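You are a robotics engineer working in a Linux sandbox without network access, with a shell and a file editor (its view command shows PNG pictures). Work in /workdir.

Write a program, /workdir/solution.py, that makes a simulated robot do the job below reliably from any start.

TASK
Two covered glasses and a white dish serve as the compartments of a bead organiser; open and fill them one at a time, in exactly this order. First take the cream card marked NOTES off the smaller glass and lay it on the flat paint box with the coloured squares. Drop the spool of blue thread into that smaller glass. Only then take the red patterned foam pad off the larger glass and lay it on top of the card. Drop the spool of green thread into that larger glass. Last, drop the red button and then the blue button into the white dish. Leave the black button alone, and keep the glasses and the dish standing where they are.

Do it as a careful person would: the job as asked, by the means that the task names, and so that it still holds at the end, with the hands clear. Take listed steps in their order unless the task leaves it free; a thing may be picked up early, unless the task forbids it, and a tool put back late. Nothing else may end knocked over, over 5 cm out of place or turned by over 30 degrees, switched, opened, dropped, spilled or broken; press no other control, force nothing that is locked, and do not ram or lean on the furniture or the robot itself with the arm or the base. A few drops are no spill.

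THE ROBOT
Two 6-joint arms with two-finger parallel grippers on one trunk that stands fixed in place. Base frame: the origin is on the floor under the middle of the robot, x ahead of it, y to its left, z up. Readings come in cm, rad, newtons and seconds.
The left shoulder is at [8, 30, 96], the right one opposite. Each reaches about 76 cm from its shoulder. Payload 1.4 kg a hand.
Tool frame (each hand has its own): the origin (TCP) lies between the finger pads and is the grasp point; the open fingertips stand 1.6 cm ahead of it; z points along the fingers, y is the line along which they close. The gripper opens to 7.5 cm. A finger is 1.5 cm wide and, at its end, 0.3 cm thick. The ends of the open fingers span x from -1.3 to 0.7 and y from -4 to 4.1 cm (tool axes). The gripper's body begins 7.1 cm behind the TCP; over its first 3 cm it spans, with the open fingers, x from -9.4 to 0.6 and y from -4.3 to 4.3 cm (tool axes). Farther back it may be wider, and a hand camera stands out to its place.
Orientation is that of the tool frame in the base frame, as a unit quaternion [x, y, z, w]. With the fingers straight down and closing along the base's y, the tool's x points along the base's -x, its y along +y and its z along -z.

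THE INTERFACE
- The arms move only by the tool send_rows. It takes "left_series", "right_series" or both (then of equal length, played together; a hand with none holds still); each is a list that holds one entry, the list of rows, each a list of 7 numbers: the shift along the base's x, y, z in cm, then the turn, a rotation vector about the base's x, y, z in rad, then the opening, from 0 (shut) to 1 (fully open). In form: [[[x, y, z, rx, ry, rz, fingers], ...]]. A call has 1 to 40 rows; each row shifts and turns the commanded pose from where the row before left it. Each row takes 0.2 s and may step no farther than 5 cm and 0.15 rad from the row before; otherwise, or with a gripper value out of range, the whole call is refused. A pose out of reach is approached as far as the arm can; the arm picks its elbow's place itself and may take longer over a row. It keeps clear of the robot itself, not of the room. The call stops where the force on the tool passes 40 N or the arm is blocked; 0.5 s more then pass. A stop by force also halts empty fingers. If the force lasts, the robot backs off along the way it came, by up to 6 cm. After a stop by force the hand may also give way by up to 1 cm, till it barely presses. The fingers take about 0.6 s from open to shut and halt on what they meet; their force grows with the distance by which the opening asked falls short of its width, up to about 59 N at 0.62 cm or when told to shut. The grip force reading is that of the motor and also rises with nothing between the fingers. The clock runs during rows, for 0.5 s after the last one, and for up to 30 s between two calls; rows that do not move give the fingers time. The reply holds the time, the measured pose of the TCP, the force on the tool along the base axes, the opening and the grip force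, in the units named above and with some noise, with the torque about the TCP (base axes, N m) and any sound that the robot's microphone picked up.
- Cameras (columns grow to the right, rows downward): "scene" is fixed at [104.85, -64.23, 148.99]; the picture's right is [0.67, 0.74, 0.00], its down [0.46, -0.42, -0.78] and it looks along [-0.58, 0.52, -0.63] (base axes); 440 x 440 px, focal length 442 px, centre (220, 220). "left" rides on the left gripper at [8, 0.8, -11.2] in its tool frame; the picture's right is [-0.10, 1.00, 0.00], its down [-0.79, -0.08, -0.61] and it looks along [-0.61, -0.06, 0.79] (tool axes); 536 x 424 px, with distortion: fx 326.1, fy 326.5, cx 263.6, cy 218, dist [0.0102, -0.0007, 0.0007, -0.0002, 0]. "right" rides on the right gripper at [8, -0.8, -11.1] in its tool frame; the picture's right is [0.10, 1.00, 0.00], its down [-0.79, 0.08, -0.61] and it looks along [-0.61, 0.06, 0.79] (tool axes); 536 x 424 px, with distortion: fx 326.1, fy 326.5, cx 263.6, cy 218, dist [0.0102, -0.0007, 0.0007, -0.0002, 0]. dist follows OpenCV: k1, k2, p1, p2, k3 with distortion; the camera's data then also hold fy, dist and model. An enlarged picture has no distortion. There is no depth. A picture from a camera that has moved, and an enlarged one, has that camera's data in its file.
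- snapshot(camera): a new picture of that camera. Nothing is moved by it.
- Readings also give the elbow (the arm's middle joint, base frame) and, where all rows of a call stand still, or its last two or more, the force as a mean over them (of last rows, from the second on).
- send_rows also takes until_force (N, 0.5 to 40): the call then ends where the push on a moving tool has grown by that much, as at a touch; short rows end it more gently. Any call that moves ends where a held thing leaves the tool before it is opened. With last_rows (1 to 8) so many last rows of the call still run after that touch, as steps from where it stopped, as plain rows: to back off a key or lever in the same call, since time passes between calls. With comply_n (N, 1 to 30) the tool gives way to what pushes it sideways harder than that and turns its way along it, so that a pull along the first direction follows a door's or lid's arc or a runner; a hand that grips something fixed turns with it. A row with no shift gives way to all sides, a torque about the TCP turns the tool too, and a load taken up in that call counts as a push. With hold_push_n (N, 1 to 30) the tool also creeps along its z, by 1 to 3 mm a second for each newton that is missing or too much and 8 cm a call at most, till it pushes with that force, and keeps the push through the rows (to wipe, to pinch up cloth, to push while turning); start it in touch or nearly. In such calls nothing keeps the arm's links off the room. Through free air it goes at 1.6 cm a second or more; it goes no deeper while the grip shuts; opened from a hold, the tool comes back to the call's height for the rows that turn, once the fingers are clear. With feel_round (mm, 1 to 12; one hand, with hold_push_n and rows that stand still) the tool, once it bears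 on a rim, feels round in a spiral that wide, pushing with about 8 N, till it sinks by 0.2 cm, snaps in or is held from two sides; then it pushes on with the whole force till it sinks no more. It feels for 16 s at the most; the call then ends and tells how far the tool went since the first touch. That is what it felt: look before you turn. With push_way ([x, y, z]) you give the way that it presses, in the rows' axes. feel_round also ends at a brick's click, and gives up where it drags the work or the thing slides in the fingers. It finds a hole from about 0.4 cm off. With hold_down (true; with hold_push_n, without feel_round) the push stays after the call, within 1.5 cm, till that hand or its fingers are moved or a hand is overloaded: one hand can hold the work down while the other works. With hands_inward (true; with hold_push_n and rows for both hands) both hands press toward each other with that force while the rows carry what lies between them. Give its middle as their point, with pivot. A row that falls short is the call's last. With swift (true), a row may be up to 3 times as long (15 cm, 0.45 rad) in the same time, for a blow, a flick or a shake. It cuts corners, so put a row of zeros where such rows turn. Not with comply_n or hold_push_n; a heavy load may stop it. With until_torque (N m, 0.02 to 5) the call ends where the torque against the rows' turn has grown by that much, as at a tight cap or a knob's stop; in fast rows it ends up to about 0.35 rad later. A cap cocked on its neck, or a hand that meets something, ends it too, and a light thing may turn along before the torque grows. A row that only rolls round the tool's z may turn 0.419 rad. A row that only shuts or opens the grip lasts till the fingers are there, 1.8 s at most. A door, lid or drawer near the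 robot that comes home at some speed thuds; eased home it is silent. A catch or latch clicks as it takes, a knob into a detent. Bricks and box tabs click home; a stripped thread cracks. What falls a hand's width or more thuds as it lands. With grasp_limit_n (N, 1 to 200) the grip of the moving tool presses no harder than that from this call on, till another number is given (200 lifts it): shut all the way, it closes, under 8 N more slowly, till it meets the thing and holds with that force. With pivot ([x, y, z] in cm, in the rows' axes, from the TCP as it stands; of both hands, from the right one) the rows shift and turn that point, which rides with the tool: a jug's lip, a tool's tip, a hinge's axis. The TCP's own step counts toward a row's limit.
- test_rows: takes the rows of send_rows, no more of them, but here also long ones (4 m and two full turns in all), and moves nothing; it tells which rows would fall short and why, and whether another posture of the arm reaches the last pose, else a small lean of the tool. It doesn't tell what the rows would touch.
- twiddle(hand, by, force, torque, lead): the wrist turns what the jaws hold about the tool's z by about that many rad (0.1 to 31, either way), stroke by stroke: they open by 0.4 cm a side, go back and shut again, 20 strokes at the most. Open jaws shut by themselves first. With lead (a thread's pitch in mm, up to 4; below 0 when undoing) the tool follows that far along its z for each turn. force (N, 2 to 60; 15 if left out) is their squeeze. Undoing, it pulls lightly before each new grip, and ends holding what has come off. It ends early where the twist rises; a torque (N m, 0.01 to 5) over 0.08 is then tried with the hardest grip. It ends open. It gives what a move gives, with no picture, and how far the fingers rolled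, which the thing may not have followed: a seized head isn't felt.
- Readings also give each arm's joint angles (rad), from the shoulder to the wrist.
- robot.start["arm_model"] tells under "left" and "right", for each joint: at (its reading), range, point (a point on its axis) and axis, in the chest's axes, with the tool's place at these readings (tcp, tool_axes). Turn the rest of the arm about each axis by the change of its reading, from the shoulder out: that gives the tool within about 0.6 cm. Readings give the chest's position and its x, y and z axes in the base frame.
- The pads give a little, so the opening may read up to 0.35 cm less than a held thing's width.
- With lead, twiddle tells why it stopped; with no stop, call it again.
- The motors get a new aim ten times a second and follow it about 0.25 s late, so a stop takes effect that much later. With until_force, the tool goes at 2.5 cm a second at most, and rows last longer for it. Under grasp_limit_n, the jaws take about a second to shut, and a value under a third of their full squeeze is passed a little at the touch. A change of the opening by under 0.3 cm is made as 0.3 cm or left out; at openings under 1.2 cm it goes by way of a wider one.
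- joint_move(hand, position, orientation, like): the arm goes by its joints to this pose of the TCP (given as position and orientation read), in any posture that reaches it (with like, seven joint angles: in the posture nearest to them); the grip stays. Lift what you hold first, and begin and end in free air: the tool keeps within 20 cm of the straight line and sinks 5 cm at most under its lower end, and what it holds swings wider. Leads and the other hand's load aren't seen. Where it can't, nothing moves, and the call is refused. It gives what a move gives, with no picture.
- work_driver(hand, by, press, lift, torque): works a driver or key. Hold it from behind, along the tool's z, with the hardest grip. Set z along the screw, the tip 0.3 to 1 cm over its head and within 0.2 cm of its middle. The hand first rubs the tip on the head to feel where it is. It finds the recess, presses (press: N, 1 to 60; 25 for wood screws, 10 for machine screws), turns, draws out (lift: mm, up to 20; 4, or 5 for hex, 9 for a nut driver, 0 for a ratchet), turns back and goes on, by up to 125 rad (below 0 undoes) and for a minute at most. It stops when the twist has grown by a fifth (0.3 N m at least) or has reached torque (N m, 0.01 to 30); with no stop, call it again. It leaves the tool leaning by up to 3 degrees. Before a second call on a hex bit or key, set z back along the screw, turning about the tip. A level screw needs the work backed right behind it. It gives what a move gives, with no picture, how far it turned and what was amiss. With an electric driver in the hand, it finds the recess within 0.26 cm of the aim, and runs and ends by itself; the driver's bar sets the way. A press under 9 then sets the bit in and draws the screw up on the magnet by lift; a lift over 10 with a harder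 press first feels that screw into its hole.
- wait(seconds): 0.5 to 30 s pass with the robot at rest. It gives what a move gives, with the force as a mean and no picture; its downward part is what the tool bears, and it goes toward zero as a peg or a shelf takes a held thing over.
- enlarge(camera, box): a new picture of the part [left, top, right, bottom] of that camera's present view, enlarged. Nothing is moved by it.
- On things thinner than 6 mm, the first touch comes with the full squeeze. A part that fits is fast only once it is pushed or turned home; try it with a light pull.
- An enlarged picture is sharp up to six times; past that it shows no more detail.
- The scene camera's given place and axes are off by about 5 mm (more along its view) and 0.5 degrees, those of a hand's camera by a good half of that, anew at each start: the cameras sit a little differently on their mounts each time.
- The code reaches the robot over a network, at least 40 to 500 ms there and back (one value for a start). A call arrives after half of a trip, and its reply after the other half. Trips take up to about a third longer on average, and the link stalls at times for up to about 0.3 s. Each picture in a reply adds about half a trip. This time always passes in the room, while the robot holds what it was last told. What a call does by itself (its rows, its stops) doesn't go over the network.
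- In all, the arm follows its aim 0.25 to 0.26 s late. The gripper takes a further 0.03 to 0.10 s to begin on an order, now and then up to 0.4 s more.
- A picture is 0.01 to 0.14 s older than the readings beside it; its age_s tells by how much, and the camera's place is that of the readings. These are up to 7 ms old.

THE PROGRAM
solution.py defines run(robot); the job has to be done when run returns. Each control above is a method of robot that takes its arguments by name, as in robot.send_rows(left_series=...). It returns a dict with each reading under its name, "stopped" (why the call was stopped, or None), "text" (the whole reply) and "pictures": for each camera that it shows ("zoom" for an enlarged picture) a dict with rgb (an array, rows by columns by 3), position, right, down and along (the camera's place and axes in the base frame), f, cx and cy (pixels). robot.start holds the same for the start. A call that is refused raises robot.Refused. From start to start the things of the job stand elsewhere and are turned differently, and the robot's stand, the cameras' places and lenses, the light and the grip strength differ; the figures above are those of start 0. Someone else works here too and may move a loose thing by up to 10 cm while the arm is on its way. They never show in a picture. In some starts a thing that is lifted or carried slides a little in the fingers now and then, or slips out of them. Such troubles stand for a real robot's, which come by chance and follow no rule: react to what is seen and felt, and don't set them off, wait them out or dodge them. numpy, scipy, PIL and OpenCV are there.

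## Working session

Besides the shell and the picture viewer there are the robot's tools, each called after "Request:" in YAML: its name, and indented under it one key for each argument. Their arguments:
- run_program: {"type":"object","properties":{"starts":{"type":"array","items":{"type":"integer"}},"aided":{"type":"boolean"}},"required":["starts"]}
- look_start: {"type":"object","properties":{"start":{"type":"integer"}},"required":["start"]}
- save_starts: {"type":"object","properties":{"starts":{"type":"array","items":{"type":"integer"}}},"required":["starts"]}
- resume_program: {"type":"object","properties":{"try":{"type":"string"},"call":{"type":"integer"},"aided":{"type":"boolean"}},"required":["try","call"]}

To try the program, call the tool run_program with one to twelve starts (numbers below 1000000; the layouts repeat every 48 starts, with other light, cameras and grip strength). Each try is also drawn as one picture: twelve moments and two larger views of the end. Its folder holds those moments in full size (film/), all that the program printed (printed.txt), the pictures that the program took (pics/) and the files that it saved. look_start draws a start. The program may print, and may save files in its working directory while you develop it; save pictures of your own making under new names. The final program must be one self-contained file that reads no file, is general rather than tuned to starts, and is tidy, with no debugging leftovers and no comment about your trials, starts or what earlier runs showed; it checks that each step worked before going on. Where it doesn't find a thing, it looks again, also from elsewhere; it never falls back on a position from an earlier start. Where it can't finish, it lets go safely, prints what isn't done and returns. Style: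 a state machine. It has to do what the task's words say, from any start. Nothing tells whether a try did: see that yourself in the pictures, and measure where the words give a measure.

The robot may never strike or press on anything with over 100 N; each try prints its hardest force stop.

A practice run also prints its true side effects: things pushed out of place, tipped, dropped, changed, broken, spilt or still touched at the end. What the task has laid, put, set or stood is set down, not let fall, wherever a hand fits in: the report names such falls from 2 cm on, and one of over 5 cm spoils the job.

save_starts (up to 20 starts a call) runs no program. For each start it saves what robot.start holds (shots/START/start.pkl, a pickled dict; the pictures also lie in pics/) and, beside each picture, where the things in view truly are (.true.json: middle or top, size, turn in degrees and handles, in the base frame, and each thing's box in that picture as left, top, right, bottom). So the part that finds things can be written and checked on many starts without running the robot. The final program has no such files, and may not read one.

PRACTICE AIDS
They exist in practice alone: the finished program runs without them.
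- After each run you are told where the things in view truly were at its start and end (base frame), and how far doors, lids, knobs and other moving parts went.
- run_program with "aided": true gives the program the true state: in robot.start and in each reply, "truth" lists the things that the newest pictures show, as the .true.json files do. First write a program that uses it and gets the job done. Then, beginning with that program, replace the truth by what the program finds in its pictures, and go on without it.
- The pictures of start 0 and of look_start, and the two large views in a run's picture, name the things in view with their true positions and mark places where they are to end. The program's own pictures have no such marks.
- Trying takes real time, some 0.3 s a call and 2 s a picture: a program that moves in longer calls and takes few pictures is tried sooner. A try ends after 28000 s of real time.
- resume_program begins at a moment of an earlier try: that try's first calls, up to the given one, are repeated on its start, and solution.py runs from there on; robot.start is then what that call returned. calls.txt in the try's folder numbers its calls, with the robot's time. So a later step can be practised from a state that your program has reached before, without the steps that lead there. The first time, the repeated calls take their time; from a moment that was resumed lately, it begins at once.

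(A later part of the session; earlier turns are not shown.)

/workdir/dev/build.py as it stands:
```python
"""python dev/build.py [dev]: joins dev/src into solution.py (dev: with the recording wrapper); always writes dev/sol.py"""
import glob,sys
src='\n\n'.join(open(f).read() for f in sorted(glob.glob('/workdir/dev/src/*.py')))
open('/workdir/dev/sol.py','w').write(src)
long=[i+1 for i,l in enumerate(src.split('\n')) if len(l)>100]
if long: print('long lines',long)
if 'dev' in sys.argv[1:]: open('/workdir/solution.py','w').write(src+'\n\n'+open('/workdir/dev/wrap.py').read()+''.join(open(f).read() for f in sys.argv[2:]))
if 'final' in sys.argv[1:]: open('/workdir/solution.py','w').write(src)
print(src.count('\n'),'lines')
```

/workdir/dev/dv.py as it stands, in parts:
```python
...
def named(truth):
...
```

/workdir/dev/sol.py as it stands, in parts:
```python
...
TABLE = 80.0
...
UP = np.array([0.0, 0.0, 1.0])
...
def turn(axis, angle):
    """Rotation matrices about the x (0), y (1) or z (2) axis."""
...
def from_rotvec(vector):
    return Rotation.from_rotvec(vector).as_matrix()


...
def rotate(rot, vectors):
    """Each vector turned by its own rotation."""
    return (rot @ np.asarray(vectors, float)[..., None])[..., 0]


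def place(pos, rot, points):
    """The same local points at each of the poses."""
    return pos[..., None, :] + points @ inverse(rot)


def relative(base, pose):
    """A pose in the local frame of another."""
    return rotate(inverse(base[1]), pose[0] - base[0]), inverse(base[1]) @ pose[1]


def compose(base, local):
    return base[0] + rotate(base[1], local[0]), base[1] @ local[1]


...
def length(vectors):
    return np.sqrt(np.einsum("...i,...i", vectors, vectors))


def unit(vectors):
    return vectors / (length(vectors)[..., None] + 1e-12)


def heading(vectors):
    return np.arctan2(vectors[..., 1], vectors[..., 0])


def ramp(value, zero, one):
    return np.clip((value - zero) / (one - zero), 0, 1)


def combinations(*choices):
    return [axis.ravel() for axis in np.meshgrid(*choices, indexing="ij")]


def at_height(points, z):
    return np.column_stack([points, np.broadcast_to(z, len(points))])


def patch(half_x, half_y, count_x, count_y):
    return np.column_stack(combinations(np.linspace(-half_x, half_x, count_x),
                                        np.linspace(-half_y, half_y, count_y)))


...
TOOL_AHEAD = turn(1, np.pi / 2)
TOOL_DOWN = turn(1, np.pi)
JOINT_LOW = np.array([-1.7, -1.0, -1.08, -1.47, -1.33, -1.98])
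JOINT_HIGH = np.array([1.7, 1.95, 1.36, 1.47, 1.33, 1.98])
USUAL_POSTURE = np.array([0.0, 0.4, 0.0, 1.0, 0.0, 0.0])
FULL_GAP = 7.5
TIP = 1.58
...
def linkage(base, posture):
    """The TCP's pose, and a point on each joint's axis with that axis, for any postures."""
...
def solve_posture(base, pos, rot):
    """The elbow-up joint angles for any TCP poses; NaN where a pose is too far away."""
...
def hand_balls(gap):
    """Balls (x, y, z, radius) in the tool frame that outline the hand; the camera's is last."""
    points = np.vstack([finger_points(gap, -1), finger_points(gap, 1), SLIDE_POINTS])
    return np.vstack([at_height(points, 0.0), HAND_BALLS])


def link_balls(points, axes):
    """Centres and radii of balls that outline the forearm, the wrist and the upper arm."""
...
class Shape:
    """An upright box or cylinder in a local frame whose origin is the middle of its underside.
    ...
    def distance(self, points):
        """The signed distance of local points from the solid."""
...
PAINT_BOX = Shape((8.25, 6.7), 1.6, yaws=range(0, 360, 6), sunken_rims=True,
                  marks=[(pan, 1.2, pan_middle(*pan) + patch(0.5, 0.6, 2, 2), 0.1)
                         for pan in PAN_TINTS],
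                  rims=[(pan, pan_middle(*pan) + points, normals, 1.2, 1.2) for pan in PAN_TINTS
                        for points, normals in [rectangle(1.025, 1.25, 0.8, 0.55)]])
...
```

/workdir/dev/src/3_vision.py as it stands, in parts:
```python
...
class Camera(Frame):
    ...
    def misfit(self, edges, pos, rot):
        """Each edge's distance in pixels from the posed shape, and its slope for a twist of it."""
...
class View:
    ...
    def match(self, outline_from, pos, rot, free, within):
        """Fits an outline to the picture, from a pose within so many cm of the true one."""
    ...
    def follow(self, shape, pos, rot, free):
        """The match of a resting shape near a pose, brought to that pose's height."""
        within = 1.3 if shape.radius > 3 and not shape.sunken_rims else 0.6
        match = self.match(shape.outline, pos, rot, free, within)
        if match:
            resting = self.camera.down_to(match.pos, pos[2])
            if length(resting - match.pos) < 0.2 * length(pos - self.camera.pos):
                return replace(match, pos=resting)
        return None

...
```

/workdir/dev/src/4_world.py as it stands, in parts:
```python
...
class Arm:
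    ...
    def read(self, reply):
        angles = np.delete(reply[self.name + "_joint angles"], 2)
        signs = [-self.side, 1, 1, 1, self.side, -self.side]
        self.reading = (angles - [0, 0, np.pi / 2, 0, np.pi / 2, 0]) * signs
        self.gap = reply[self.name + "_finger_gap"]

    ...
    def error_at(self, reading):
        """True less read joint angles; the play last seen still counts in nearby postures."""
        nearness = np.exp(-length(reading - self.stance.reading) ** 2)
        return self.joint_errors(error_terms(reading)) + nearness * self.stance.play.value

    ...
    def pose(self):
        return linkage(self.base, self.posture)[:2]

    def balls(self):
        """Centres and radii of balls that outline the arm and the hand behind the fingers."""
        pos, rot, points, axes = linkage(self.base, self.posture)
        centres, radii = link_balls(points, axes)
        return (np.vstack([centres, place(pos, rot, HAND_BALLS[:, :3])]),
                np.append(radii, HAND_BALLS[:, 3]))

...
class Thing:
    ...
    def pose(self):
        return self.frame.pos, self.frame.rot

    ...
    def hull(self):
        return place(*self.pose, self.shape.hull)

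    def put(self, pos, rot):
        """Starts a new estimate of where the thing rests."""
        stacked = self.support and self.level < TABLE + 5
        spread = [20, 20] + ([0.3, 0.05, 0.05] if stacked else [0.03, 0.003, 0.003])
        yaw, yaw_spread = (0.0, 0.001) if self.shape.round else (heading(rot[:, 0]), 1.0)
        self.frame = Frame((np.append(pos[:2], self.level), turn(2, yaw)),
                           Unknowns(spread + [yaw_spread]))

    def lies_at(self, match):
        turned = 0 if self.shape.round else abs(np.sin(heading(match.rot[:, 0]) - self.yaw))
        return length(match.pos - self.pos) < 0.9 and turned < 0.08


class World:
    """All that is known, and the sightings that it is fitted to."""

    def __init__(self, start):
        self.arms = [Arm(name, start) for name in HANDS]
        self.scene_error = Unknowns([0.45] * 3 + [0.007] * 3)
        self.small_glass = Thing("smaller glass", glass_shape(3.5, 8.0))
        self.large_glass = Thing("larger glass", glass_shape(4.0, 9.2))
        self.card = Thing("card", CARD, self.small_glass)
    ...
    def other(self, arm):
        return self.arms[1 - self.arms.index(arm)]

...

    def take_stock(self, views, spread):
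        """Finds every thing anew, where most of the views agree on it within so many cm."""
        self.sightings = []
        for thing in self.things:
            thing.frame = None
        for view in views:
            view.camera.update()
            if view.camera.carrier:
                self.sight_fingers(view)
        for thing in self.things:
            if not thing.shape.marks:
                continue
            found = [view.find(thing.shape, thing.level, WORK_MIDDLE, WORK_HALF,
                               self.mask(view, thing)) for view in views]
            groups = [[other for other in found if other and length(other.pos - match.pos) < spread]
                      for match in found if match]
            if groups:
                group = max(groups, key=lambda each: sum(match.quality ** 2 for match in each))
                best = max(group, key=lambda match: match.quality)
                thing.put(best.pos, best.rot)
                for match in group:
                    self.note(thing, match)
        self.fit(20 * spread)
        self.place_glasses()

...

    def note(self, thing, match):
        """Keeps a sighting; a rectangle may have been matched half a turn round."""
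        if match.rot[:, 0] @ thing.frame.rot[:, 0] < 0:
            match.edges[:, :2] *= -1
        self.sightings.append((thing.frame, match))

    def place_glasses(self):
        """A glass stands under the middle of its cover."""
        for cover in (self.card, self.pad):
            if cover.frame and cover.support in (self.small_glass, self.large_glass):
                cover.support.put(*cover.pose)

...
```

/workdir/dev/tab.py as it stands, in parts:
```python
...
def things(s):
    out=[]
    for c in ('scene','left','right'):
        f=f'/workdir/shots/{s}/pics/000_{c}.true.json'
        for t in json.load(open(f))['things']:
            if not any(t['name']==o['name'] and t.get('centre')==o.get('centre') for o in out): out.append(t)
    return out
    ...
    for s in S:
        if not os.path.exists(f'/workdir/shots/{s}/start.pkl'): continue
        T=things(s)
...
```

View /workdir/pics/a.png

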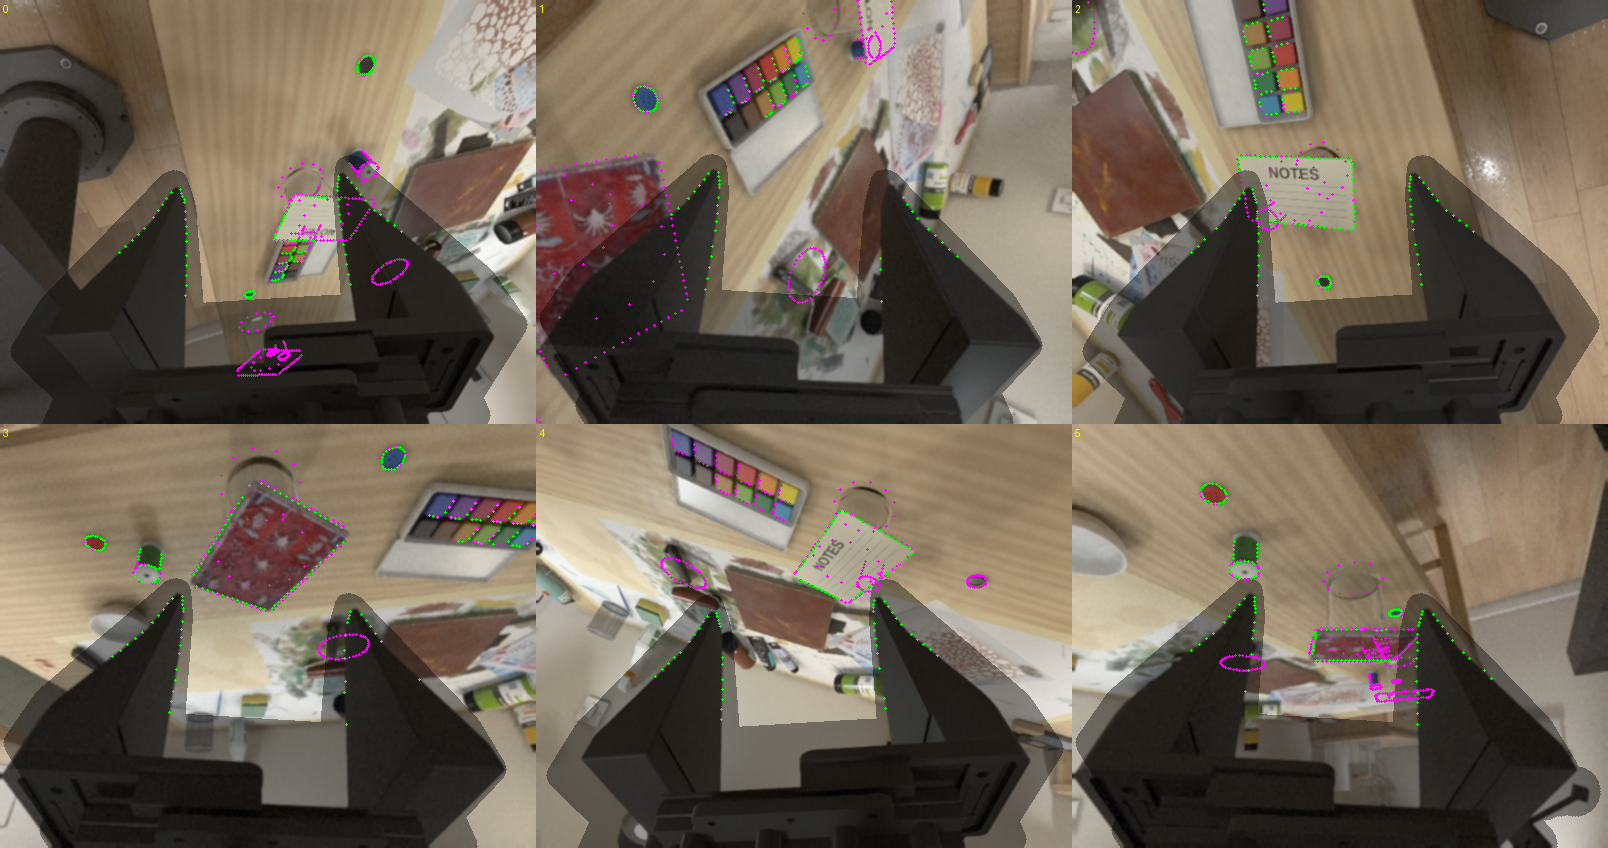

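```bash
cd /workdir && python - <<'EOF'
p='/workdir/dev/src/4_world.py';s=open(p).read()
a=s.index("    def lies_at");b=s.index("class World")
s=s[:a]+'''    def facing(self, match):
        """The match in this thing's own frame; a rectangle may be matched half a turn round."""
        if self.shape.round or match.rot[:, 0] @ self.frame.rot[:, 0] > 0:
            return match
        return replace(match, edges=match.edges * [-1, -1, 1, 1, 1, 1, 1])

    def lies_at(self, match):
        """Whether the match agrees with the estimate, given the errors left in the cameras."""
        errors, slopes = match.camera.misfit(self.facing(match).edges, *self.pose)
        off = np.percentile(np.abs(errors) / length(slopes[:, :3]), 80)
        return off < 0.45 + 0.007 * length(self.pos - match.camera.pos)


'''+s[b:]
a=s.index("    def note(");b=s.index("    def place_glasses");s=s[:a]+s[b:]
s=s.replace('''                for match in group:
                    self.note(thing, match)
''','''                self.sightings += [(thing.frame, thing.facing(match)) for match in group]
''').replace("                self.note(thing, match)\n","                self.sightings.append((thing.frame, thing.facing(match)))\n")
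s=s.replace('''    def take_stock(self, views, spread):
        """Finds every thing anew, where most of the views agree on it within so many cm."""''','''    def take_stock(self, views, spread, viewpoints):
        """Finds every thing anew, where enough viewpoints agree on it within so many cm."""''')
s=s.replace('''                      for match in found if match]
''','''                      for match in found if match]
            groups = [group for group in groups
                      if len({match.camera.carrier for match in group}) >= viewpoints]
''')
open(p,'w').write(s)
p='/workdir/dev/src/3_vision.py';s=open(p).read()
s=s.replace('''        within = 1.3 if shape.radius''','''        if unit(self.camera.pos - pos)[2] < 0.27:
            return None
        within = 1.3 if shape.radius''')
open(p,'w').write(s)
EOF
cat > dev/src/5_planning.py <<'EOF'
# ---------------------------------------------------------------------------------------------
# Planning
# ---------------------------------------------------------------------------------------------

SHOULDER_PLATE = Shape((16.5, 46.0), 4.5), (np.array([6.5, 0.0, 85.0]), np.eye(3))
SIGHT_PAST_FINGERS = 0.36
ALL_ROUND = np.radians(np.arange(0, 360, 7.5))


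@dataclass
class Stage:
    """A pose of the tool, or one for each of many options, with the fingers' gap there."""
    pos: np.ndarray
    rot: np.ndarray
    gap: float
    loaded: bool = False

    def moved(self, shift):
        return replace(self, pos=self.pos + shift)


@dataclass
class Options:
    """Alternative ways through some stages; fingertips and load may meet what is in `touching`."""
    stages: list
    cost: np.ndarray
    load: Thing = None
    hold: tuple = None
    touching: tuple = ()
    room: float = 0.35


@dataclass
class Way:
    """The chosen option, with the arm's posture at its first stage."""
    stages: list
    cost: float
    posture: np.ndarray
    hold: tuple


def sideways(yaw, tilt, side):
    """Tool orientations with one finger above the other, pointing along yaw and down by tilt."""
    return turn(2, yaw) @ turn(1, tilt) @ turn(0, side * np.pi / 2) @ TOOL_AHEAD


def downward(yaw, lean):
    """Tool orientations that point down but for a lean about the closing line."""
    return turn(2, yaw) @ turn(1, lean) @ TOOL_DOWN


def looks(world, arm, point, distance, subject=None):
    """Poses from which the hand's camera sees a point past the fingertips and other things."""
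    bearing, dip, roll, scale = combinations(ALL_ROUND[::4], np.radians([82, 66, 50]),
                                             ALL_ROUND[::4], (1.0, 1.35))
    sight = turn(2, bearing) @ turn(1, dip) @ turn(0, roll)
    rot = sight @ TOOL_AHEAD @ turn(1, SIGHT_PAST_FINGERS)
    pos = point - (distance * scale)[:, None] * sight[..., 0] - rot @ arm.mount[0]
    cost = 4 * ramp(dip, 1.2, 0.5) + 3 * scale
    line = point - np.arange(2.0, 15.0)[:, None] * sight[:, None, :, 0]
    for thing in world.placed:
        if thing is not subject and thing.top > point[2] + 3:
            gap = thing.shape.distance((line - thing.pos) @ thing.frame.rot).min(1)
            cost += (3 if thing.shape.floor else 12) * ramp(gap, 3, 0)
    return Options([Stage(pos, rot, arm.gap if arm.load else FULL_GAP, bool(arm.load))], cost,
                   arm.load, arm.hold, room=3.0)


def pinches(cover, side):
    """Ways to take a cover by its faces where it overhangs its glass."""
    skew, offset, tilt = combinations(ALL_ROUND, (-2.6, -1.3, 0.0, 1.3, 2.6),
                                      np.radians([0, 6, 12]))
    shape, reach = cover.shape, cover.support.shape.radius + 0.6
    back = np.sqrt(reach ** 2 - np.maximum(np.abs(offset) - 0.7, 0) ** 2)
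    tip = rotate(turn(2, skew), at_height(np.column_stack([-back, offset]), shape.height / 2))
    face = place(tip, turn(2, skew), at_height(patch(1.45, 0.55, 30, 3) - [1.5, 0], 0.0))
    overlap = 3.0 * (shape.distance(face) < 0).mean(1)
    cost = (6 * ramp(overlap, 2.3, 0.9) ** 2 + 1.5 * np.abs(np.sin(2 * skew))
            + 0.25 * np.abs(offset) + 6 * tilt + np.where(overlap < 0.9, np.inf, 0))
    level, rot = sideways(cover.yaw + skew, 0.0, side), sideways(cover.yaw + skew, tilt, side)
    tip, ahead = place(*cover.pose, tip), level[..., 2]
    around = Stage(tip - TIP * rot[..., 2] + 0.2 * UP, rot, shape.height + 2.8)
    before = around.moved(-(overlap[:, None] + 1.5) * ahead)
    raised = around.moved(2 * reach * np.tan(tilt)[:, None] * UP)
    lifted = Stage(raised.pos + 3.5 * UP, rot, shape.height, loaded=True)
    return Options([before.moved(9 * UP), before, around, raised, lifted], cost, cover,
                   relative((tip - TIP * ahead, level), cover.pose))


def top_grips(item):
    """Ways to take a spool by its upper end, or a button with the fingertips on the table."""
    yaw, lean = combinations(ALL_ROUND, np.radians(np.arange(-40, 41, 10)))
    rot, shape = downward(yaw, lean), item.shape
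    if shape.height > 2:
        pos = item.pos + (shape.height - 0.7) * UP - rot @ [-0.3, 0, 0]
        gap, cost = 2 * shape.radius + 2.8, 3 * np.abs(lean)
    else:
        corner = np.column_stack([0.5 * np.clip(-3 * rot[:, 2, 0], -1, 1), 0 * yaw, 0 * yaw + TIP])
        pos = item.pos - 0.1 * UP - rotate(rot, corner)
        gap, cost = 2 * shape.radius + 2.0, 8 * np.abs(lean)
    around = Stage(pos, rot, gap)
    before = around.moved((min(shape.height, 2.3) + 1.3) * UP)
    lifted = Stage(pos + 4 * UP, rot, 2 * shape.radius, loaded=True)
    return Options([before.moved(3 * UP - 2 * rot[..., 2]), before, around, around, lifted], cost,
                   item, relative((pos, rot), item.pose), touching=(item.support,))


def layings(cover, hold, support):
    """Ways to set a cover's far edge down, lower its near edge and slip the finger out."""
    side = np.sign(hold[1][1, 2])
    yaw, tilt, steep = combinations(ALL_ROUND, np.radians([12, 16, 21, 27]), np.radians([40, 32]))
    level, first, last = (sideways(yaw, angle, side) for angle in (0.0, tilt, steep))
    flat = resting_place(support) - level @ hold[0]
    underside = place(*hold, cover.shape.hull[cover.shape.hull[:, 2] == 0])
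    far = underside[underside[:, 2].argmax()]
    touching = Stage(flat + (level - first) @ far + 0.35 * UP, first, cover.shape.height, True)
    tip = at_height((flat + TIP * level[..., 2])[:, :2], support.top + 0.55)
    gap = cover.shape.height + 3.0
    lowered = Stage(tip - last @ [0, -side * gap / 2, TIP], last, gap)
    out = lowered.moved(-3.8 * level[..., 2])
    askew = np.abs(np.sin(heading(level @ hold[1][:, 0]) - support.yaw))
    stages = [touching.moved(6 * UP - 2 * level[..., 2]), touching,
              Stage(touching.pos, first, cover.shape.height + 1.4), lowered, out, out.moved(5 * UP)]
    return Options(stages, 3 * askew + 6 * tilt - 8 * steep + 6, cover, hold,
                   touching=(support, support.support))


def resting_place(support):
    """Where a cover is laid: on the paint box, that is over its raised half with the pans."""
    aside = -2.5 if support.shape is PAINT_BOX else 0.0
    return np.append((support.pos + aside * support.frame.rot[:, 1])[:2], support.top)


def droppings(item, hold, vessel, spot):
    """Ways to let go of a thing as low over a spot in a vessel as the fingers have room for."""
    rim = vessel.shape.height - vessel.shape.floor
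    lowest = max(1.1, rim - item.shape.height - 0.9)
    yaw, lean, fall, aside = combinations(ALL_ROUND[::3], np.radians(np.arange(-45, 46, 15)),
                                          lowest + 0.6 * np.arange(6), (0.0, 0.5))
    rot = downward(yaw, lean)
    middle = hold[0] + hold[1][:, 2] * item.shape.height / 2
    heights = vessel.level + vessel.shape.floor + fall + item.shape.height / 2
    pos = at_height(np.tile(spot, (len(yaw), 1)), heights) - rot @ middle
    inside = Stage(pos + aside[:, None] * rot[..., 0], rot, 2 * item.shape.radius, loaded=True)
    opened = Stage(inside.pos, rot, inside.gap + 0.7)
    rise = (rim + 3.0 - fall)[:, None] * UP
    slant = 1 - np.abs((rot @ hold[1])[:, 2, 2])
    return Options([inside.moved(rise), inside, opened, opened.moved(rise)],
                   1.6 * fall + 10 * slant + 0.5 * aside, item, hold)


class Planner:
    """Chooses among options and finds routes for one arm, clear of all that is known."""

    def __init__(self, world, arm):
        self.world, self.arm = world, arm
        self.random = np.random.default_rng(0)

    def clearances(self, postures, gap, load=None, hold=None, touching=()):
        """For each posture, the arm's distance from each obstacle; None stands for the table."""
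        pos, rot, points, axes = linkage(self.arm.base, postures)
        hand = hand_balls(round(float(gap), 1))
        links, link_radii = link_balls(points, axes)
        groups = [links, place(pos, rot, hand[:, :3])]
        if hold:
            groups.append(place(*compose((pos, rot), hold), load.shape.hull))
        centres = np.concatenate(groups, 1)
        radii, bulky = np.zeros(centres.shape[1]), np.zeros(centres.shape[1], bool)
        radii[:len(link_radii) + len(hand)] = np.append(link_radii, hand[:, 3])
        bulky[:len(link_radii) + len(hand)] = np.append(link_radii > 0, hand[:, 2] < -1)
        solids = [(thing, thing.shape, thing.pose) for thing in self.world.placed
                  if thing is not load] + [("plate", *SHOULDER_PLATE)]
        gaps = {name: shape.distance((centres - pose[0]) @ pose[1]) for name, shape, pose in solids}
        gaps[None] = centres[..., 2] - TABLE
        columns = [(each - radii)[:, bulky | (name not in touching)].min(1)
                   for name, each in gaps.items()]
        others, other_radii = self.world.other(self.arm).balls()
        some = (radii > 0) | (np.arange(len(radii)) % 8 == 0)
        apart = length(centres[:, some, None] - others) - radii[some, None] - other_radii
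        camera = length(links - groups[1][:, -1:]) - link_radii - hand[-1, 3]
        return np.column_stack(columns + [apart.min((1, 2)) - 3, camera.min(1)])

    def slack(self, postures):
        """How far the nearest joint is from its limit."""
        readings = postures - self.arm.error_at(USUAL_POSTURE)
        slack = np.minimum(readings - JOINT_LOW, JOINT_HIGH - readings).min(-1)
        return np.nan_to_num(slack, nan=-1.0)

    def best(self, options, effort=None):
        """The cheapest way that the arm can take, or None; effort prices its first posture."""
        postures = np.array([solve_posture(self.arm.base, stage.pos, stage.rot)
                             for stage in options.stages])
        slack = self.slack(postures).min(0)
        able = np.flatnonzero((slack > 0) & np.isfinite(options.cost))
        if not len(able):
            return None
        postures = postures[:, able]
        hold = options.hold and (np.broadcast_to(options.hold[0], (len(slack), 3))[able],
                                 np.broadcast_to(options.hold[1], (len(slack), 3, 3))[able])
        room = np.min([self.clearances(each, stage.gap, options.load, stage.loaded and hold,
                                       options.touching)
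                       for stage, each in zip(options.stages, postures)], 0) - options.room
        cost = (options.cost[able] + 4 * (ramp(room, 2.5, 0) ** 4).sum(1)
                + 2 * ramp(slack[able], 0.15, 0) + np.where(room.min(1) < 0, np.inf, 0))
        cost += effort(postures[0]) if effort else np.sqrt(length(postures[0] - self.arm.posture))
        i = cost.argmin()
        if np.isinf(cost[i]):
            return None
        stages = [replace(stage, pos=stage.pos[able[i]], rot=stage.rot[able[i]])
                  for stage in options.stages]
        return Way(stages, cost[i], postures[0, i], hold and (hold[0][i], hold[1][i]))

    def detours(self, start, goal):
        """Lists of postures to pass on the way, from none over raised ones to random ones."""
        raising = np.array([0.0, -1.0, 0.0, 1.0, 0.0, 0.0])
        middle = (start + goal) / 2
        yield []
        for amount in (0.15, 0.3, 0.5):
            yield [middle + amount * raising]
            yield [start + amount * raising, goal + amount * raising]
        for scatter in np.linspace(0.1, 0.5, 120):
            yield [posture + self.random.uniform(0.1, 0.6) * raising
                   + self.random.normal(0, share * scatter, 6)
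                   for posture, share in ((start, 0.5), (middle, 1.0), (goal, 0.5))]

    def route(self, goal, gap, room=3.0):
        """Postures that lead to the goal with the most room on the way, or None."""
        arm, best, least_lack = self.arm, None, np.inf
        start, error = arm.posture, arm.error_at(USUAL_POSTURE)
        for detour in self.detours(start, goal):
            corners = np.array([start, *(np.clip(each, JOINT_LOW + error, JOINT_HIGH + error)
                                         for each in detour), goal])
            path = np.vstack([np.linspace(a, b, 2 + int(length(b - a) / 0.04))
                              for a, b in zip(corners, corners[1:])])
            found = self.clearances(path, gap, arm.load, arm.hold)
            wanted = np.minimum(found[0] + 6 * length(path - start)[:, None],
                                found[-1] + 6 * length(path - goal)[:, None])
            lack = (np.minimum(wanted - 0.4, room) - found).max()
            if lack <= 0:
                return path
            if lack < least_lack and (found > np.minimum(found[[0, -1]].min(0) - 0.2, 0.8)).all():
                best, least_lack = path, lack
        return best
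EOF
cat > dev/t7.py <<'EOF'
"""planner feasibility on the saved layouts"""
from dv import *
from tab import things
PARK=np.array([.35,-.35,.45,1.2,0,0])
def park(a): a.reading=PARK*[a.side,1,1,1,1,1]
def ang(st): return np.degrees(np.arcsin(-st.rot[2,2]))
for s in map(int,sys.argv[1:]):
    if s==29: continue
    d=pickle.load(open(f'/workdir/shots/{s}/start.pkl','rb'));w=World(d);T=things(s)
    if s<11: T+=[t for t in things(s+48) if not any(t['name']==o['name'] and length(np.subtract(t['centre'],o['centre']))<3 for o in T)]
    tr=named(T)
    for t in w.things:
        if t.name in tr: t.put(*tr[t.name])
    w.place_glasses();line=[];t0=time.time()
    for item,dest in((w.card,w.box),(w.spools['blue'],w.small_glass),(w.pad,w.card),(w.spools['green'],w.large_glass),(w.buttons['red'],w.dish),(w.buttons['blue'],w.dish)):
        if not(item.frame and dest.frame): line.append('?');continue
        for a in w.arms: park(a)
        C=[];cover=item in(w.card,w.pad)
        for a in w.arms:
            P=Planner(w,a)
            for o in([pinches(item,1),pinches(item,-1)] if cover else [top_grips(item)]):
                g=P.best(o)
                r=g and P.best(layings(item,g.hold,dest) if cover else droppings(item,g.hold,dest,dest.pos[:2]))
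                if r: C.append((g.cost+r.cost,a,P,g,r))
        if not C: line.append('FAIL '+item.name);continue
        c,a,P,g,r=min(C,key=lambda x:x[0])
        r1=P.route(g.posture,g.stages[0].gap);a.reading=solve_posture(a.base,g.stages[-1].pos,g.stages[-1].rot);a.load,a.hold=item,g.hold
        r2=P.route(r.posture,r.stages[0].gap);a.load=a.hold=None
        p,R=compose((r.stages[1].pos,r.stages[1].rot),g.hold)
        x='%s%d %.0f/%.0f %.0f,%.0f'%(a.name[0],len(C),g.cost,r.cost,ang(g.stages[2]),ang(r.stages[1]))+('' if r1 is not None and r2 is not None else ' NOROUTE')
        if cover:
            x+=' sk%.0f as%.0f'%(np.degrees(np.arcsin(abs(g.hold[1][0,0]))),np.degrees(np.arcsin(abs(np.sin(heading(R[:,0])-dest.yaw)))))
            item.support=dest;item.put(resting_place(dest),R)
        else: x+=' f%.1f'%(p[2]-80-dest.shape.floor);item.frame=None
        line.append(x)
    print(s,' | '.join(line),'%.0fs'%(time.time()-t0),flush=True)
EOF
python dev/build.py; (ulimit -v 3000000; timeout 500 python dev/t7.py $(seq 0 47))
```

```text
1135 lines
0 l4 5/5 6,21 sk7 as5 | l1 1/12 90,60 f5.3 | l4 6/5 12,21 sk8 as1 | r1 1/10 90,75 f3.9 | r1 1/6 90,60 f1.9 | r1 1/6 90,60 f1.3 3s
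1 r3 6/6 6,16 sk60 as41 | l1 3/9 60,60 f3.8 | r4 7/4 12,16 sk30 as2 | r1 1/10 90,75 f3.9 | r1 2/5 90,75 f1.2 | r1 2/5 90,75 f1.2 2s
2 r1 11/7 12,27 sk15 as23 | l1 2/9 70,75 f3.8 | l3 6/5 12,27 sk23 as4 | r2 1/10 90,75 f3.9 | r1 1/4 90,75 f1.3 | FAIL blue button 3s
3 r3 4/5 12,21 sk0 as9 | l1 2/9 80,75 f3.2 | r4 8/5 12,21 sk30 as2 | r1 2/11 80,75 f4.0 | r1 4/4 80,75 f1.3 | r1 2/4 90,75 f1.3 3s
4 l4 6/6 12,21 sk45 as22 | l1 5/10 60,60 f3.8 | l3 6/6 12,12 sk30 as50 | r1 1/10 90,75 f3.9 | r1 1/6 90,60 f1.3 | r1 1/6 90,60 f1.3 2s
5 l1 13/6 12,27 sk75 as14 | l1 3/9 60,60 f3.8 | r4 5/6 12,21 sk30 as26 | r2 2/10 90,75 f3.9 | r1 1/6 90,60 f1.9 | r1 4/7 80,75 f2.0 2s
6 r2 6/8 6,27 sk60 as76 | l1 3/9 60,60 f3.8 | l4 6/5 12,21 sk38 as5 | r1 1/10 90,75 f3.9 | r1 1/6 90,60 f1.3 | r1 2/6 90,60 f1.3 3s
7 l1 4/8 12,21 sk0 as58 | l1 3/11 60,60 f3.8 | l1 10/7 12,16 sk68 as53 | l2 1/9 90,75 f3.9 | l2 3/6 90,60 f1.3 | l1 1/6 90,60 f1.3 2s
8 l4 6/5 6,12 sk30 as25 | l1 4/12 60,60 f5.0 | l4 6/6 12,12 sk37 as39 | r1 1/10 90,75 f3.9 | r1 1/6 90,60 f1.3 | r1 1/6 90,60 f1.3 2s
9 l2 5/6 12,27 sk7 as5 | l1 1/10 90,75 f3.3 | r4 5/7 12,16 sk7 as52 | l2 2/9 80,75 f4.4 | ? | ? 1s
10 r2 11/5 12,16 sk68 as9 | l1 3/9 60,60 f3.8 | l4 6/5 12,16 sk45 as23 | r1 2/16 90,45 f6.8 | r1 1/4 90,75 f1.3 | r1 6/4 60,60 f1.3 2s
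11 l2 6/6 12,16 sk60 as38 | l1 2/9 70,75 f3.8 | l3 5/4 12,16 sk8 as1 | l2 2/10 70,60 f4.4 | ? | ? 1s
12 l4 6/4 6,16 sk23 as2 | l1 3/10 60,60 f3.8 | r4 5/4 12,12 sk7 as1 | r2 1/13 90,60 f5.3 | r1 1/4 90,75 f1.3 | r1 1/4 90,75 f1.3 3s
13 l4 6/4 12,16 sk38 as3 | l1 3/9 50,60 f3.2 | r4 5/4 12,12 sk8 as7 | r1 3/10 60,60 f4.4 | ? | ? 1s
14 l2 6/6 12,27 sk30 as31 | l1 3/9 60,60 f3.8 | l4 6/5 12,16 sk30 as19 | r2 2/14 80,45 f6.6 | r1 3/4 90,75 f1.3 | r1 4/5 80,75 f1.3 2s
15 FAIL card | FAIL blue spool | l2 10/6 12,12 sk60 as46 | l2 2/9 80,75 f4.4 | r1 1/6 90,60 f1.9 | l1 3/7 90,60 f1.9 2s
16 l3 6/4 12,16 sk30 as2 | l1 3/10 60,60 f3.8 | l4 6/6 6,16 sk37 as40 | r1 2/10 70,75 f4.4 | ? | ? 1s
17 FAIL card | FAIL blue spool | l2 6/5 12,16 sk37 as29 | l2 3/10 60,60 f4.4 | r2 1/8 90,45 f2.0 | l1 1/7 90,60 f1.9 2s
18 r3 6/7 6,16 sk37 as60 | l1 2/9 70,75 f3.8 | l4 5/5 12,21 sk22 as0 | r1 4/10 50,60 f4.4 | r2 1/4 90,75 f1.3 | l1 1/9 90,45 f2.0 2s
19 r4 4/5 6,21 sk0 as0 | l1 2/10 70,75 f3.8 | l4 8/5 12,21 sk38 as6 | r1 1/9 90,75 f3.9 | r1 1/6 90,60 f1.3 | r1 1/6 90,60 f1.3 3s
20 r3 4/7 12,21 sk0 as88 | l1 1/10 90,75 f3.3 | r3 8/7 12,21 sk45 as17 | r1 1/10 90,75 f3.9 | r1 1/4 90,75 f1.3 | r1 7/5 70,90 f1.3 3s
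21 r4 6/5 6,16 sk30 as17 | l1 2/11 80,60 f4.5 | r4 5/4 12,12 sk8 as1 | r1 1/16 90,45 f6.8 | r1 1/6 90,60 f1.9 | r1 1/6 90,60 f1.3 2s
22 l2 5/5 12,21 sk22 as8 | l1 2/11 80,75 f5.0 | r3 6/6 12,21 sk8 as23 | l2 3/10 60,60 f4.4 | r2 1/8 90,45 f2.0 | l1 4/10 90,45 f2.0 2s
23 r2 4/5 6,16 sk0 as17 | l1 2/9 70,75 f3.8 | r4 6/4 12,12 sk30 as1 | l2 4/11 50,45 f5.0 | ? | ? 1s
24 r4 6/4 -0,21 sk60 as1 | l1 2/9 80,75 f3.2 | r4 6/4 12,12 sk38 as6 | r1 1/13 90,60 f5.3 | r1 3/10 80,45 f2.6 | r1 5/6 70,45 f1.9 2s
25 r4 7/6 12,16 sk60 as38 | l1 3/10 50,60 f3.2 | r4 5/5 6,12 sk7 as31 | r1 1/16 90,45 f6.8 | r1 2/7 90,60 f1.7 | r1 6/5 60,45 f1.9 2s
26 l4 5/4 12,16 sk15 as5 | l1 2/9 80,75 f3.2 | l4 6/4 6,16 sk60 as2 | r1 2/9 80,75 f4.4 | r1 1/4 90,75 f1.3 | r1 2/4 90,75 f1.3 3s
27 r4 6/5 12,16 sk38 as8 | l1 2/9 80,75 f3.2 | r4 5/4 12,16 sk7 as8 | r1 2/13 90,60 f5.3 | r1 1/5 90,75 f1.2 | r1 3/6 80,75 f1.3 2s
28 l4 5/6 12,21 sk15 as25 | l1 1/10 90,75 f3.3 | l4 5/5 12,21 sk7 as9 | r1 1/10 90,75 f3.9 | r1 1/4 90,75 f1.3 | r1 2/4 90,75 f1.3 3s
30 r4 5/5 6,21 sk0 as2 | l1 1/10 90,75 f3.3 | r4 6/4 12,16 sk30 as1 | r1 1/13 90,60 f5.3 | r1 1/6 90,60 f1.3 | r1 1/6 90,60 f1.3 3s
31 l1 8/5 12,16 sk38 as14 | l1 3/9 50,60 f3.2 | l2 5/5 6,21 sk8 as1 | l1 1/15 90,60 f6.2 | r2 4/4 70,60 f1.3 | l2 1/7 90,60 f1.7 2s
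32 l1 12/6 12,21 sk75 as31 | l1 1/10 90,75 f3.3 | l3 6/6 12,16 sk30 as22 | l2 3/10 60,60 f4.4 | ? | ? 1s
33 l2 4/7 12,21 sk0 as55 | l1 3/10 60,60 f3.8 | l4 5/4 6,16 sk8 as0 | l2 2/13 70,45 f5.8 | r2 1/4 90,75 f1.3 | r2 6/4 60,60 f1.3 2s
34 r1 12/5 6,21 sk75 as6 | l1 2/9 80,75 f3.2 | l4 5/5 12,27 sk8 as2 | r1 1/10 90,75 f3.9 | r1 1/4 90,75 f1.3 | r1 2/4 90,75 f1.3 2s
35 l2 6/4 6,21 sk60 as2 | l1 1/15 90,45 f5.6 | l4 7/4 12,16 sk60 as1 | r1 3/10 50,60 f4.4 | r1 4/7 80,60 f1.9 | r1 3/7 80,60 f1.9 2s
36 r2 7/4 12,21 sk60 as0 | l1 3/9 60,60 f3.8 | l4 6/4 6,16 sk30 as7 | r1 2/18 80,45 f7.1 | r1 1/4 90,75 f1.3 | r1 2/4 90,75 f1.3 2s
37 l2 6/5 12,21 sk38 as14 | l1 3/10 60,60 f3.8 | l1 13/6 12,16 sk75 as35 | l2 3/10 60,60 f4.4 | ? | ? 1s
38 r4 4/6 6,21 sk0 as26 | l1 4/9 50,60 f3.2 | l4 6/4 12,16 sk30 as7 | r1 1/10 90,75 f3.9 | r1 2/7 90,60 f1.3 | r1 4/8 80,60 f1.9 2s
39 l4 7/5 12,21 sk60 as1 | l1 2/9 80,75 f3.2 | r4 5/6 12,16 sk7 as51 | r1 1/16 90,45 f6.8 | ? | ? 1s
40 l4 7/4 12,21 sk45 as0 | l1 2/11 90,75 f3.3 | l4 6/4 6,16 sk7 as5 | r2 1/13 90,60 f5.3 | r1 1/4 90,75 f1.3 | r1 6/4 60,60 f1.3 3s
41 l4 5/5 6,21 sk0 as5 | l1 1/12 90,60 f5.3 | l4 5/5 6,21 sk8 as16 | r2 1/13 90,60 f5.3 | r1 1/4 90,75 f1.3 | r2 7/5 70,90 f1.3 3s
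42 r4 4/4 12,16 sk0 as3 | l1 3/9 50,60 f3.2 | r4 5/4 12,12 sk7 as0 | r1 1/16 90,45 f6.8 | r1 1/8 90,45 f2.0 | r1 6/5 60,45 f1.9 2s
43 l2 5/5 12,16 sk7 as20 | l1 2/9 70,75 f3.8 | l3 6/4 12,16 sk38 as1 | l2 3/10 60,60 f4.4 | r1 2/8 90,45 f2.0 | r1 4/10 80,45 f2.6 2s
44 l2 7/7 12,21 sk60 as60 | l1 3/9 50,60 f3.2 | l3 8/4 12,21 sk60 as0 | l2 1/10 90,75 f3.9 | ? | ? 1s
45 l4 4/4 12,16 sk0 as2 | l1 1/15 90,60 f5.0 | l4 6/4 6,12 sk45 as1 | r1 1/13 90,60 f5.3 | r1 1/8 90,45 f2.0 | r1 3/10 80,45 f2.6 2s
46 l4 6/6 12,16 sk22 as50 | l1 2/10 70,75 f3.8 | r4 5/4 12,16 sk7 as1 | r1 1/13 90,60 f5.3 | r1 2/4 90,75 f1.3 | r1 1/4 90,75 f1.3 2s
47 l2 4/4 12,16 sk0 as0 | l1 2/12 90,60 f5.3 | l4 5/4 12,16 sk8 as0 | l2 4/11 50,45 f5.0 | r1 1/8 90,45 f2.0 | FAIL blue button 2s
```

```bash
cd /workdir && python - <<'EOF'
p='/workdir/dev/src/5_planning.py';s=open(p).read()
s=s.replace('''        return replace(self, pos=self.pos + shift)
''','''        return replace(self, pos=self.pos + shift)

    def swung_up(self, arm, height):
        """Raised with the slight tilt that lets the shoulder do it alone."""
        out = (self.pos - arm.base) * [1, 1, 0]
        tilt = from_rotvec(np.cross(out, UP) * height / length(out)[:, None] ** 2)
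        return replace(self, pos=self.pos + height * UP, rot=tilt @ self.rot)
''')
s=s.replace("np.radians([0, 6, 12]))","np.radians([0, 6, 12, 18, 24, 30]))")
s=s.replace('''    around = Stage(tip - TIP * rot[..., 2] + 0.2 * UP, rot, shape.height + 2.8)
''','''    around = Stage(tip - TIP * rot[..., 2] + 0.2 * UP, rot, shape.height + 3.2)
''')
s=s.replace('''    raised = around.moved(2 * reach * np.tan(tilt)[:, None] * UP)
''','''    raised = around.moved((back + reach)[:, None] * (ahead - rot[..., 2]))
''')
s=s.replace("def top_grips(item):","def top_grips(arm, item):").replace("def droppings(item,","def droppings(arm, item,")
s=s.replace('''    before = around.moved((min(shape.height, 2.3) + 1.3) * UP)
    lifted = Stage(pos + 4 * UP, rot, 2 * shape.radius, loaded=True)
    return Options([before.moved(3 * UP - 2 * rot[..., 2]), before, around, around, lifted], cost,
''','''    before = around.swung_up(arm, min(shape.height, 2.3) + 1.3)
    lifted = Stage(pos, rot, 2 * shape.radius, loaded=True).swung_up(arm, 4.0)
    return Options([before.swung_up(arm, 5.0), before, around, around, lifted], cost,
''')
s=s.replace("(rim + 3.0 - fall)[:, None] * UP","(rim + 3.0 - fall)[:, None]").replace("[inside.moved(rise), inside, opened, opened.moved(rise)]","[inside.swung_up(arm, rise), inside, opened, opened.swung_up(arm, rise)]")
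s=s.replace("ALL_ROUND[::3], np.radians(np.arange(-45, 46, 15)),","ALL_ROUND[::3], np.radians(np.arange(-50, 51, 10)),")
open(p,'w').write(s)
EOF
sed -i 's/top_grips(item)/top_grips(a,item)/;s/droppings(item/droppings(a,item/' dev/t7.py
python dev/build.py; (ulimit -v 3000000; timeout 500 python dev/t7.py 0 2 5 7 10 14 15 17 21 25 31 32 34 35 36 37 42 45 47); python dev/tab.py | egrep '^(2|5|15|17|21|32|36|47) '
```

```text
1141 lines
0 l4 5/5 6,21 sk7 as5 | l1 1/11 90,70 f3.9 | r4 5/5 18,21 sk23 as1 | r1 1/9 90,80 f3.8 | r1 1/6 90,60 f1.3 | r1 1/6 90,60 f1.3 4s
2 l3 6/7 30,27 sk23 as19 | l1 2/9 90,80 f3.2 | l3 6/5 12,27 sk23 as0 | r2 1/9 90,80 f3.8 | r1 1/4 90,80 f1.3 | FAIL blue button 5s
5 l2 4/7 24,21 sk0 as79 | l1 2/9 70,70 f2.6 | r4 5/6 18,12 sk30 as52 | r2 1/10 90,80 f3.8 | r2 1/5 90,70 f1.3 | r2 2/5 90,70 f1.3 4s
7 l1 4/8 18,21 sk0 as58 | l1 3/10 60,60 f3.8 | l2 6/6 24,16 sk45 as39 | l2 1/9 90,80 f3.8 | l2 2/6 90,60 f1.3 | l1 1/6 90,60 f1.3 4s
10 l4 5/4 24,16 sk7 as1 | l1 2/9 70,70 f2.6 | r4 5/6 18,12 sk7 as22 | l2 4/12 50,40 f5.6 | r1 1/4 90,80 f1.3 | r1 4/4 70,70 f1.3 4s
14 l2 5/5 24,27 sk7 as7 | l1 3/9 60,60 f3.8 | l4 6/4 18,16 sk38 as2 | l2 1/11 90,70 f4.5 | r1 2/4 90,80 f1.3 | r1 2/4 90,80 f1.3 4s
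15 r1 10/13 18,21 sk67 as41 | l1 3/9 60,60 f3.8 | l4 6/7 24,12 sk60 as59 | l2 1/9 90,80 f3.8 | r2 1/6 90,60 f1.3 | l1 3/6 90,60 f1.3 4s
17 l2 5/5 24,21 sk0 as9 | l1 3/9 60,60 f3.8 | l3 5/5 18,21 sk30 as17 | l2 3/9 60,70 f3.2 | r2 1/6 90,60 f1.3 | l1 1/6 90,60 f1.3 4s
21 r4 6/4 18,16 sk23 as9 | l1 1/11 90,70 f3.9 | r4 5/4 18,12 sk7 as1 | r1 1/13 90,60 f5.3 | r1 1/6 90,70 f1.1 | r1 1/6 90,70 f1.1 3s
25 l4 5/7 24,12 sk0 as88 | l1 3/9 50,60 f3.2 | r4 5/4 18,12 sk7 as0 | r1 1/15 90,50 f6.7 | r1 1/6 90,60 f1.3 | r1 6/9 70,60 f2.0 3s
31 l2 5/5 24,16 sk23 as22 | l1 3/9 50,60 f3.2 | l2 6/5 18,16 sk7 as31 | l1 1/13 90,60 f5.3 | l2 1/6 90,60 f1.3 | l2 1/6 90,60 f1.3 3s
32 l2 5/5 24,21 sk8 as5 | l1 1/9 90,80 f3.2 | l3 6/7 18,16 sk30 as58 | l2 2/9 70,70 f3.8 | ? | ? 2s
34 l4 7/7 24,27 sk37 as28 | l1 1/9 90,80 f3.2 | l4 6/5 18,21 sk30 as9 | r1 1/10 90,80 f3.8 | r1 1/4 90,80 f1.3 | r1 2/4 90,80 f1.3 5s
35 l2 6/4 -0,21 sk60 as2 | l1 1/14 90,50 f5.5 | l4 6/4 18,16 sk60 as1 | r1 3/10 60,70 f3.2 | r1 3/6 90,60 f1.3 | r1 2/6 90,60 f1.3 3s
36 l4 6/4 24,16 sk22 as1 | l1 3/9 60,60 f3.8 | l4 6/4 6,16 sk30 as8 | r2 1/13 90,60 f4.7 | r1 1/4 90,80 f1.3 | r1 1/4 90,80 f1.3 4s
37 l2 5/6 18,21 sk22 as29 | l1 3/10 60,60 f3.8 | l2 6/6 24,21 sk15 as38 | l2 2/9 70,70 f3.8 | ? | ? 2s
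42 r4 4/4 18,16 sk0 as3 | l1 3/9 50,60 f3.2 | r4 5/4 18,12 sk7 as0 | r1 1/13 90,60 f5.3 | r1 1/7 90,50 f1.9 | r1 4/5 70,50 f1.3 4s
45 l4 4/4 18,16 sk0 as2 | l1 1/12 90,60 f5.3 | l4 6/4 6,12 sk45 as1 | r1 1/11 90,70 f4.5 | r1 1/7 90,50 f1.9 | r1 2/7 90,50 f1.9 3s
47 l2 4/4 18,16 sk0 as0 | l1 2/11 90,70 f3.9 | l4 5/4 18,12 sk30 as1 | l2 4/10 50,60 f4.4 | r1 1/8 90,50 f1.9 | r1 11/5 50,50 f1.3 3s
2 b(37,-37) b(36,-4) b(54,39) card(41,19,60) pad(35,-11,-151) dish(54,-29) box(43,4,-1) sp(38,-24) sp(56,19) 96.01 [31. 30. 88.] [ 39. -30.  88.]
5 b(41,-25) b(40,7) b(59,62) card(44,46,144) pad(43,-0,-49) dish(57,-13) box(48,24,-117) sp(48,-16) sp(58,50) 95.99 [25. 60. 88.] [ 40. -30.  88.]
15 b(46,-22) b(41,17) b(59,66) card(54,32,122) pad(39,11,93) dish(56,-1) box(57,15,-85) sp(41,3) sp(54,64) 96.02 [24. 61. 89.] [ 40. -30.  88.]
17 b(50,-16) b(40,27) b(59,72) card(40,46,170) pad(44,10,171) dish(56,3) box(54,31,9) sp(51,-7) sp(60,53) 96.01 [21. 62. 89.] [ 40. -30.  88.]
21 b(51,-28) b(45,-15) b(64,36) card(58,14,-98) pad(62,-16,-87) dish(60,-45) box(60,-0,-1) sp(45,-41) sp(52,22) 96.0 [40. 30. 88.] [ 40. -30.  88.]
32 b(48,-24) b(40,24) card(42,48,-38) pad(49,3,126) dish(56,-10) box(52,18,92) sp(38,-14) sp(42,40) 96.01 [23. 61. 89.] [ 40. -30.  88.]
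36 b(47,-32) b(45,-1) b(64,47) card(44,34,8) pad(61,-7,-17) dish(57,-26) box(53,12,178) sp(49,-11) sp(62,32) 95.99 [30. 56. 89.] [ 40. -30.  88.]
47 b(50,-27) b(45,22) b(64,59) card(54,51,-133) pad(58,8,53) dish(65,-8) box(56,24,180) sp(45,-18) sp(46,50) 95.98 [24. 61. 89.] [ 40. -30.  88.]
```

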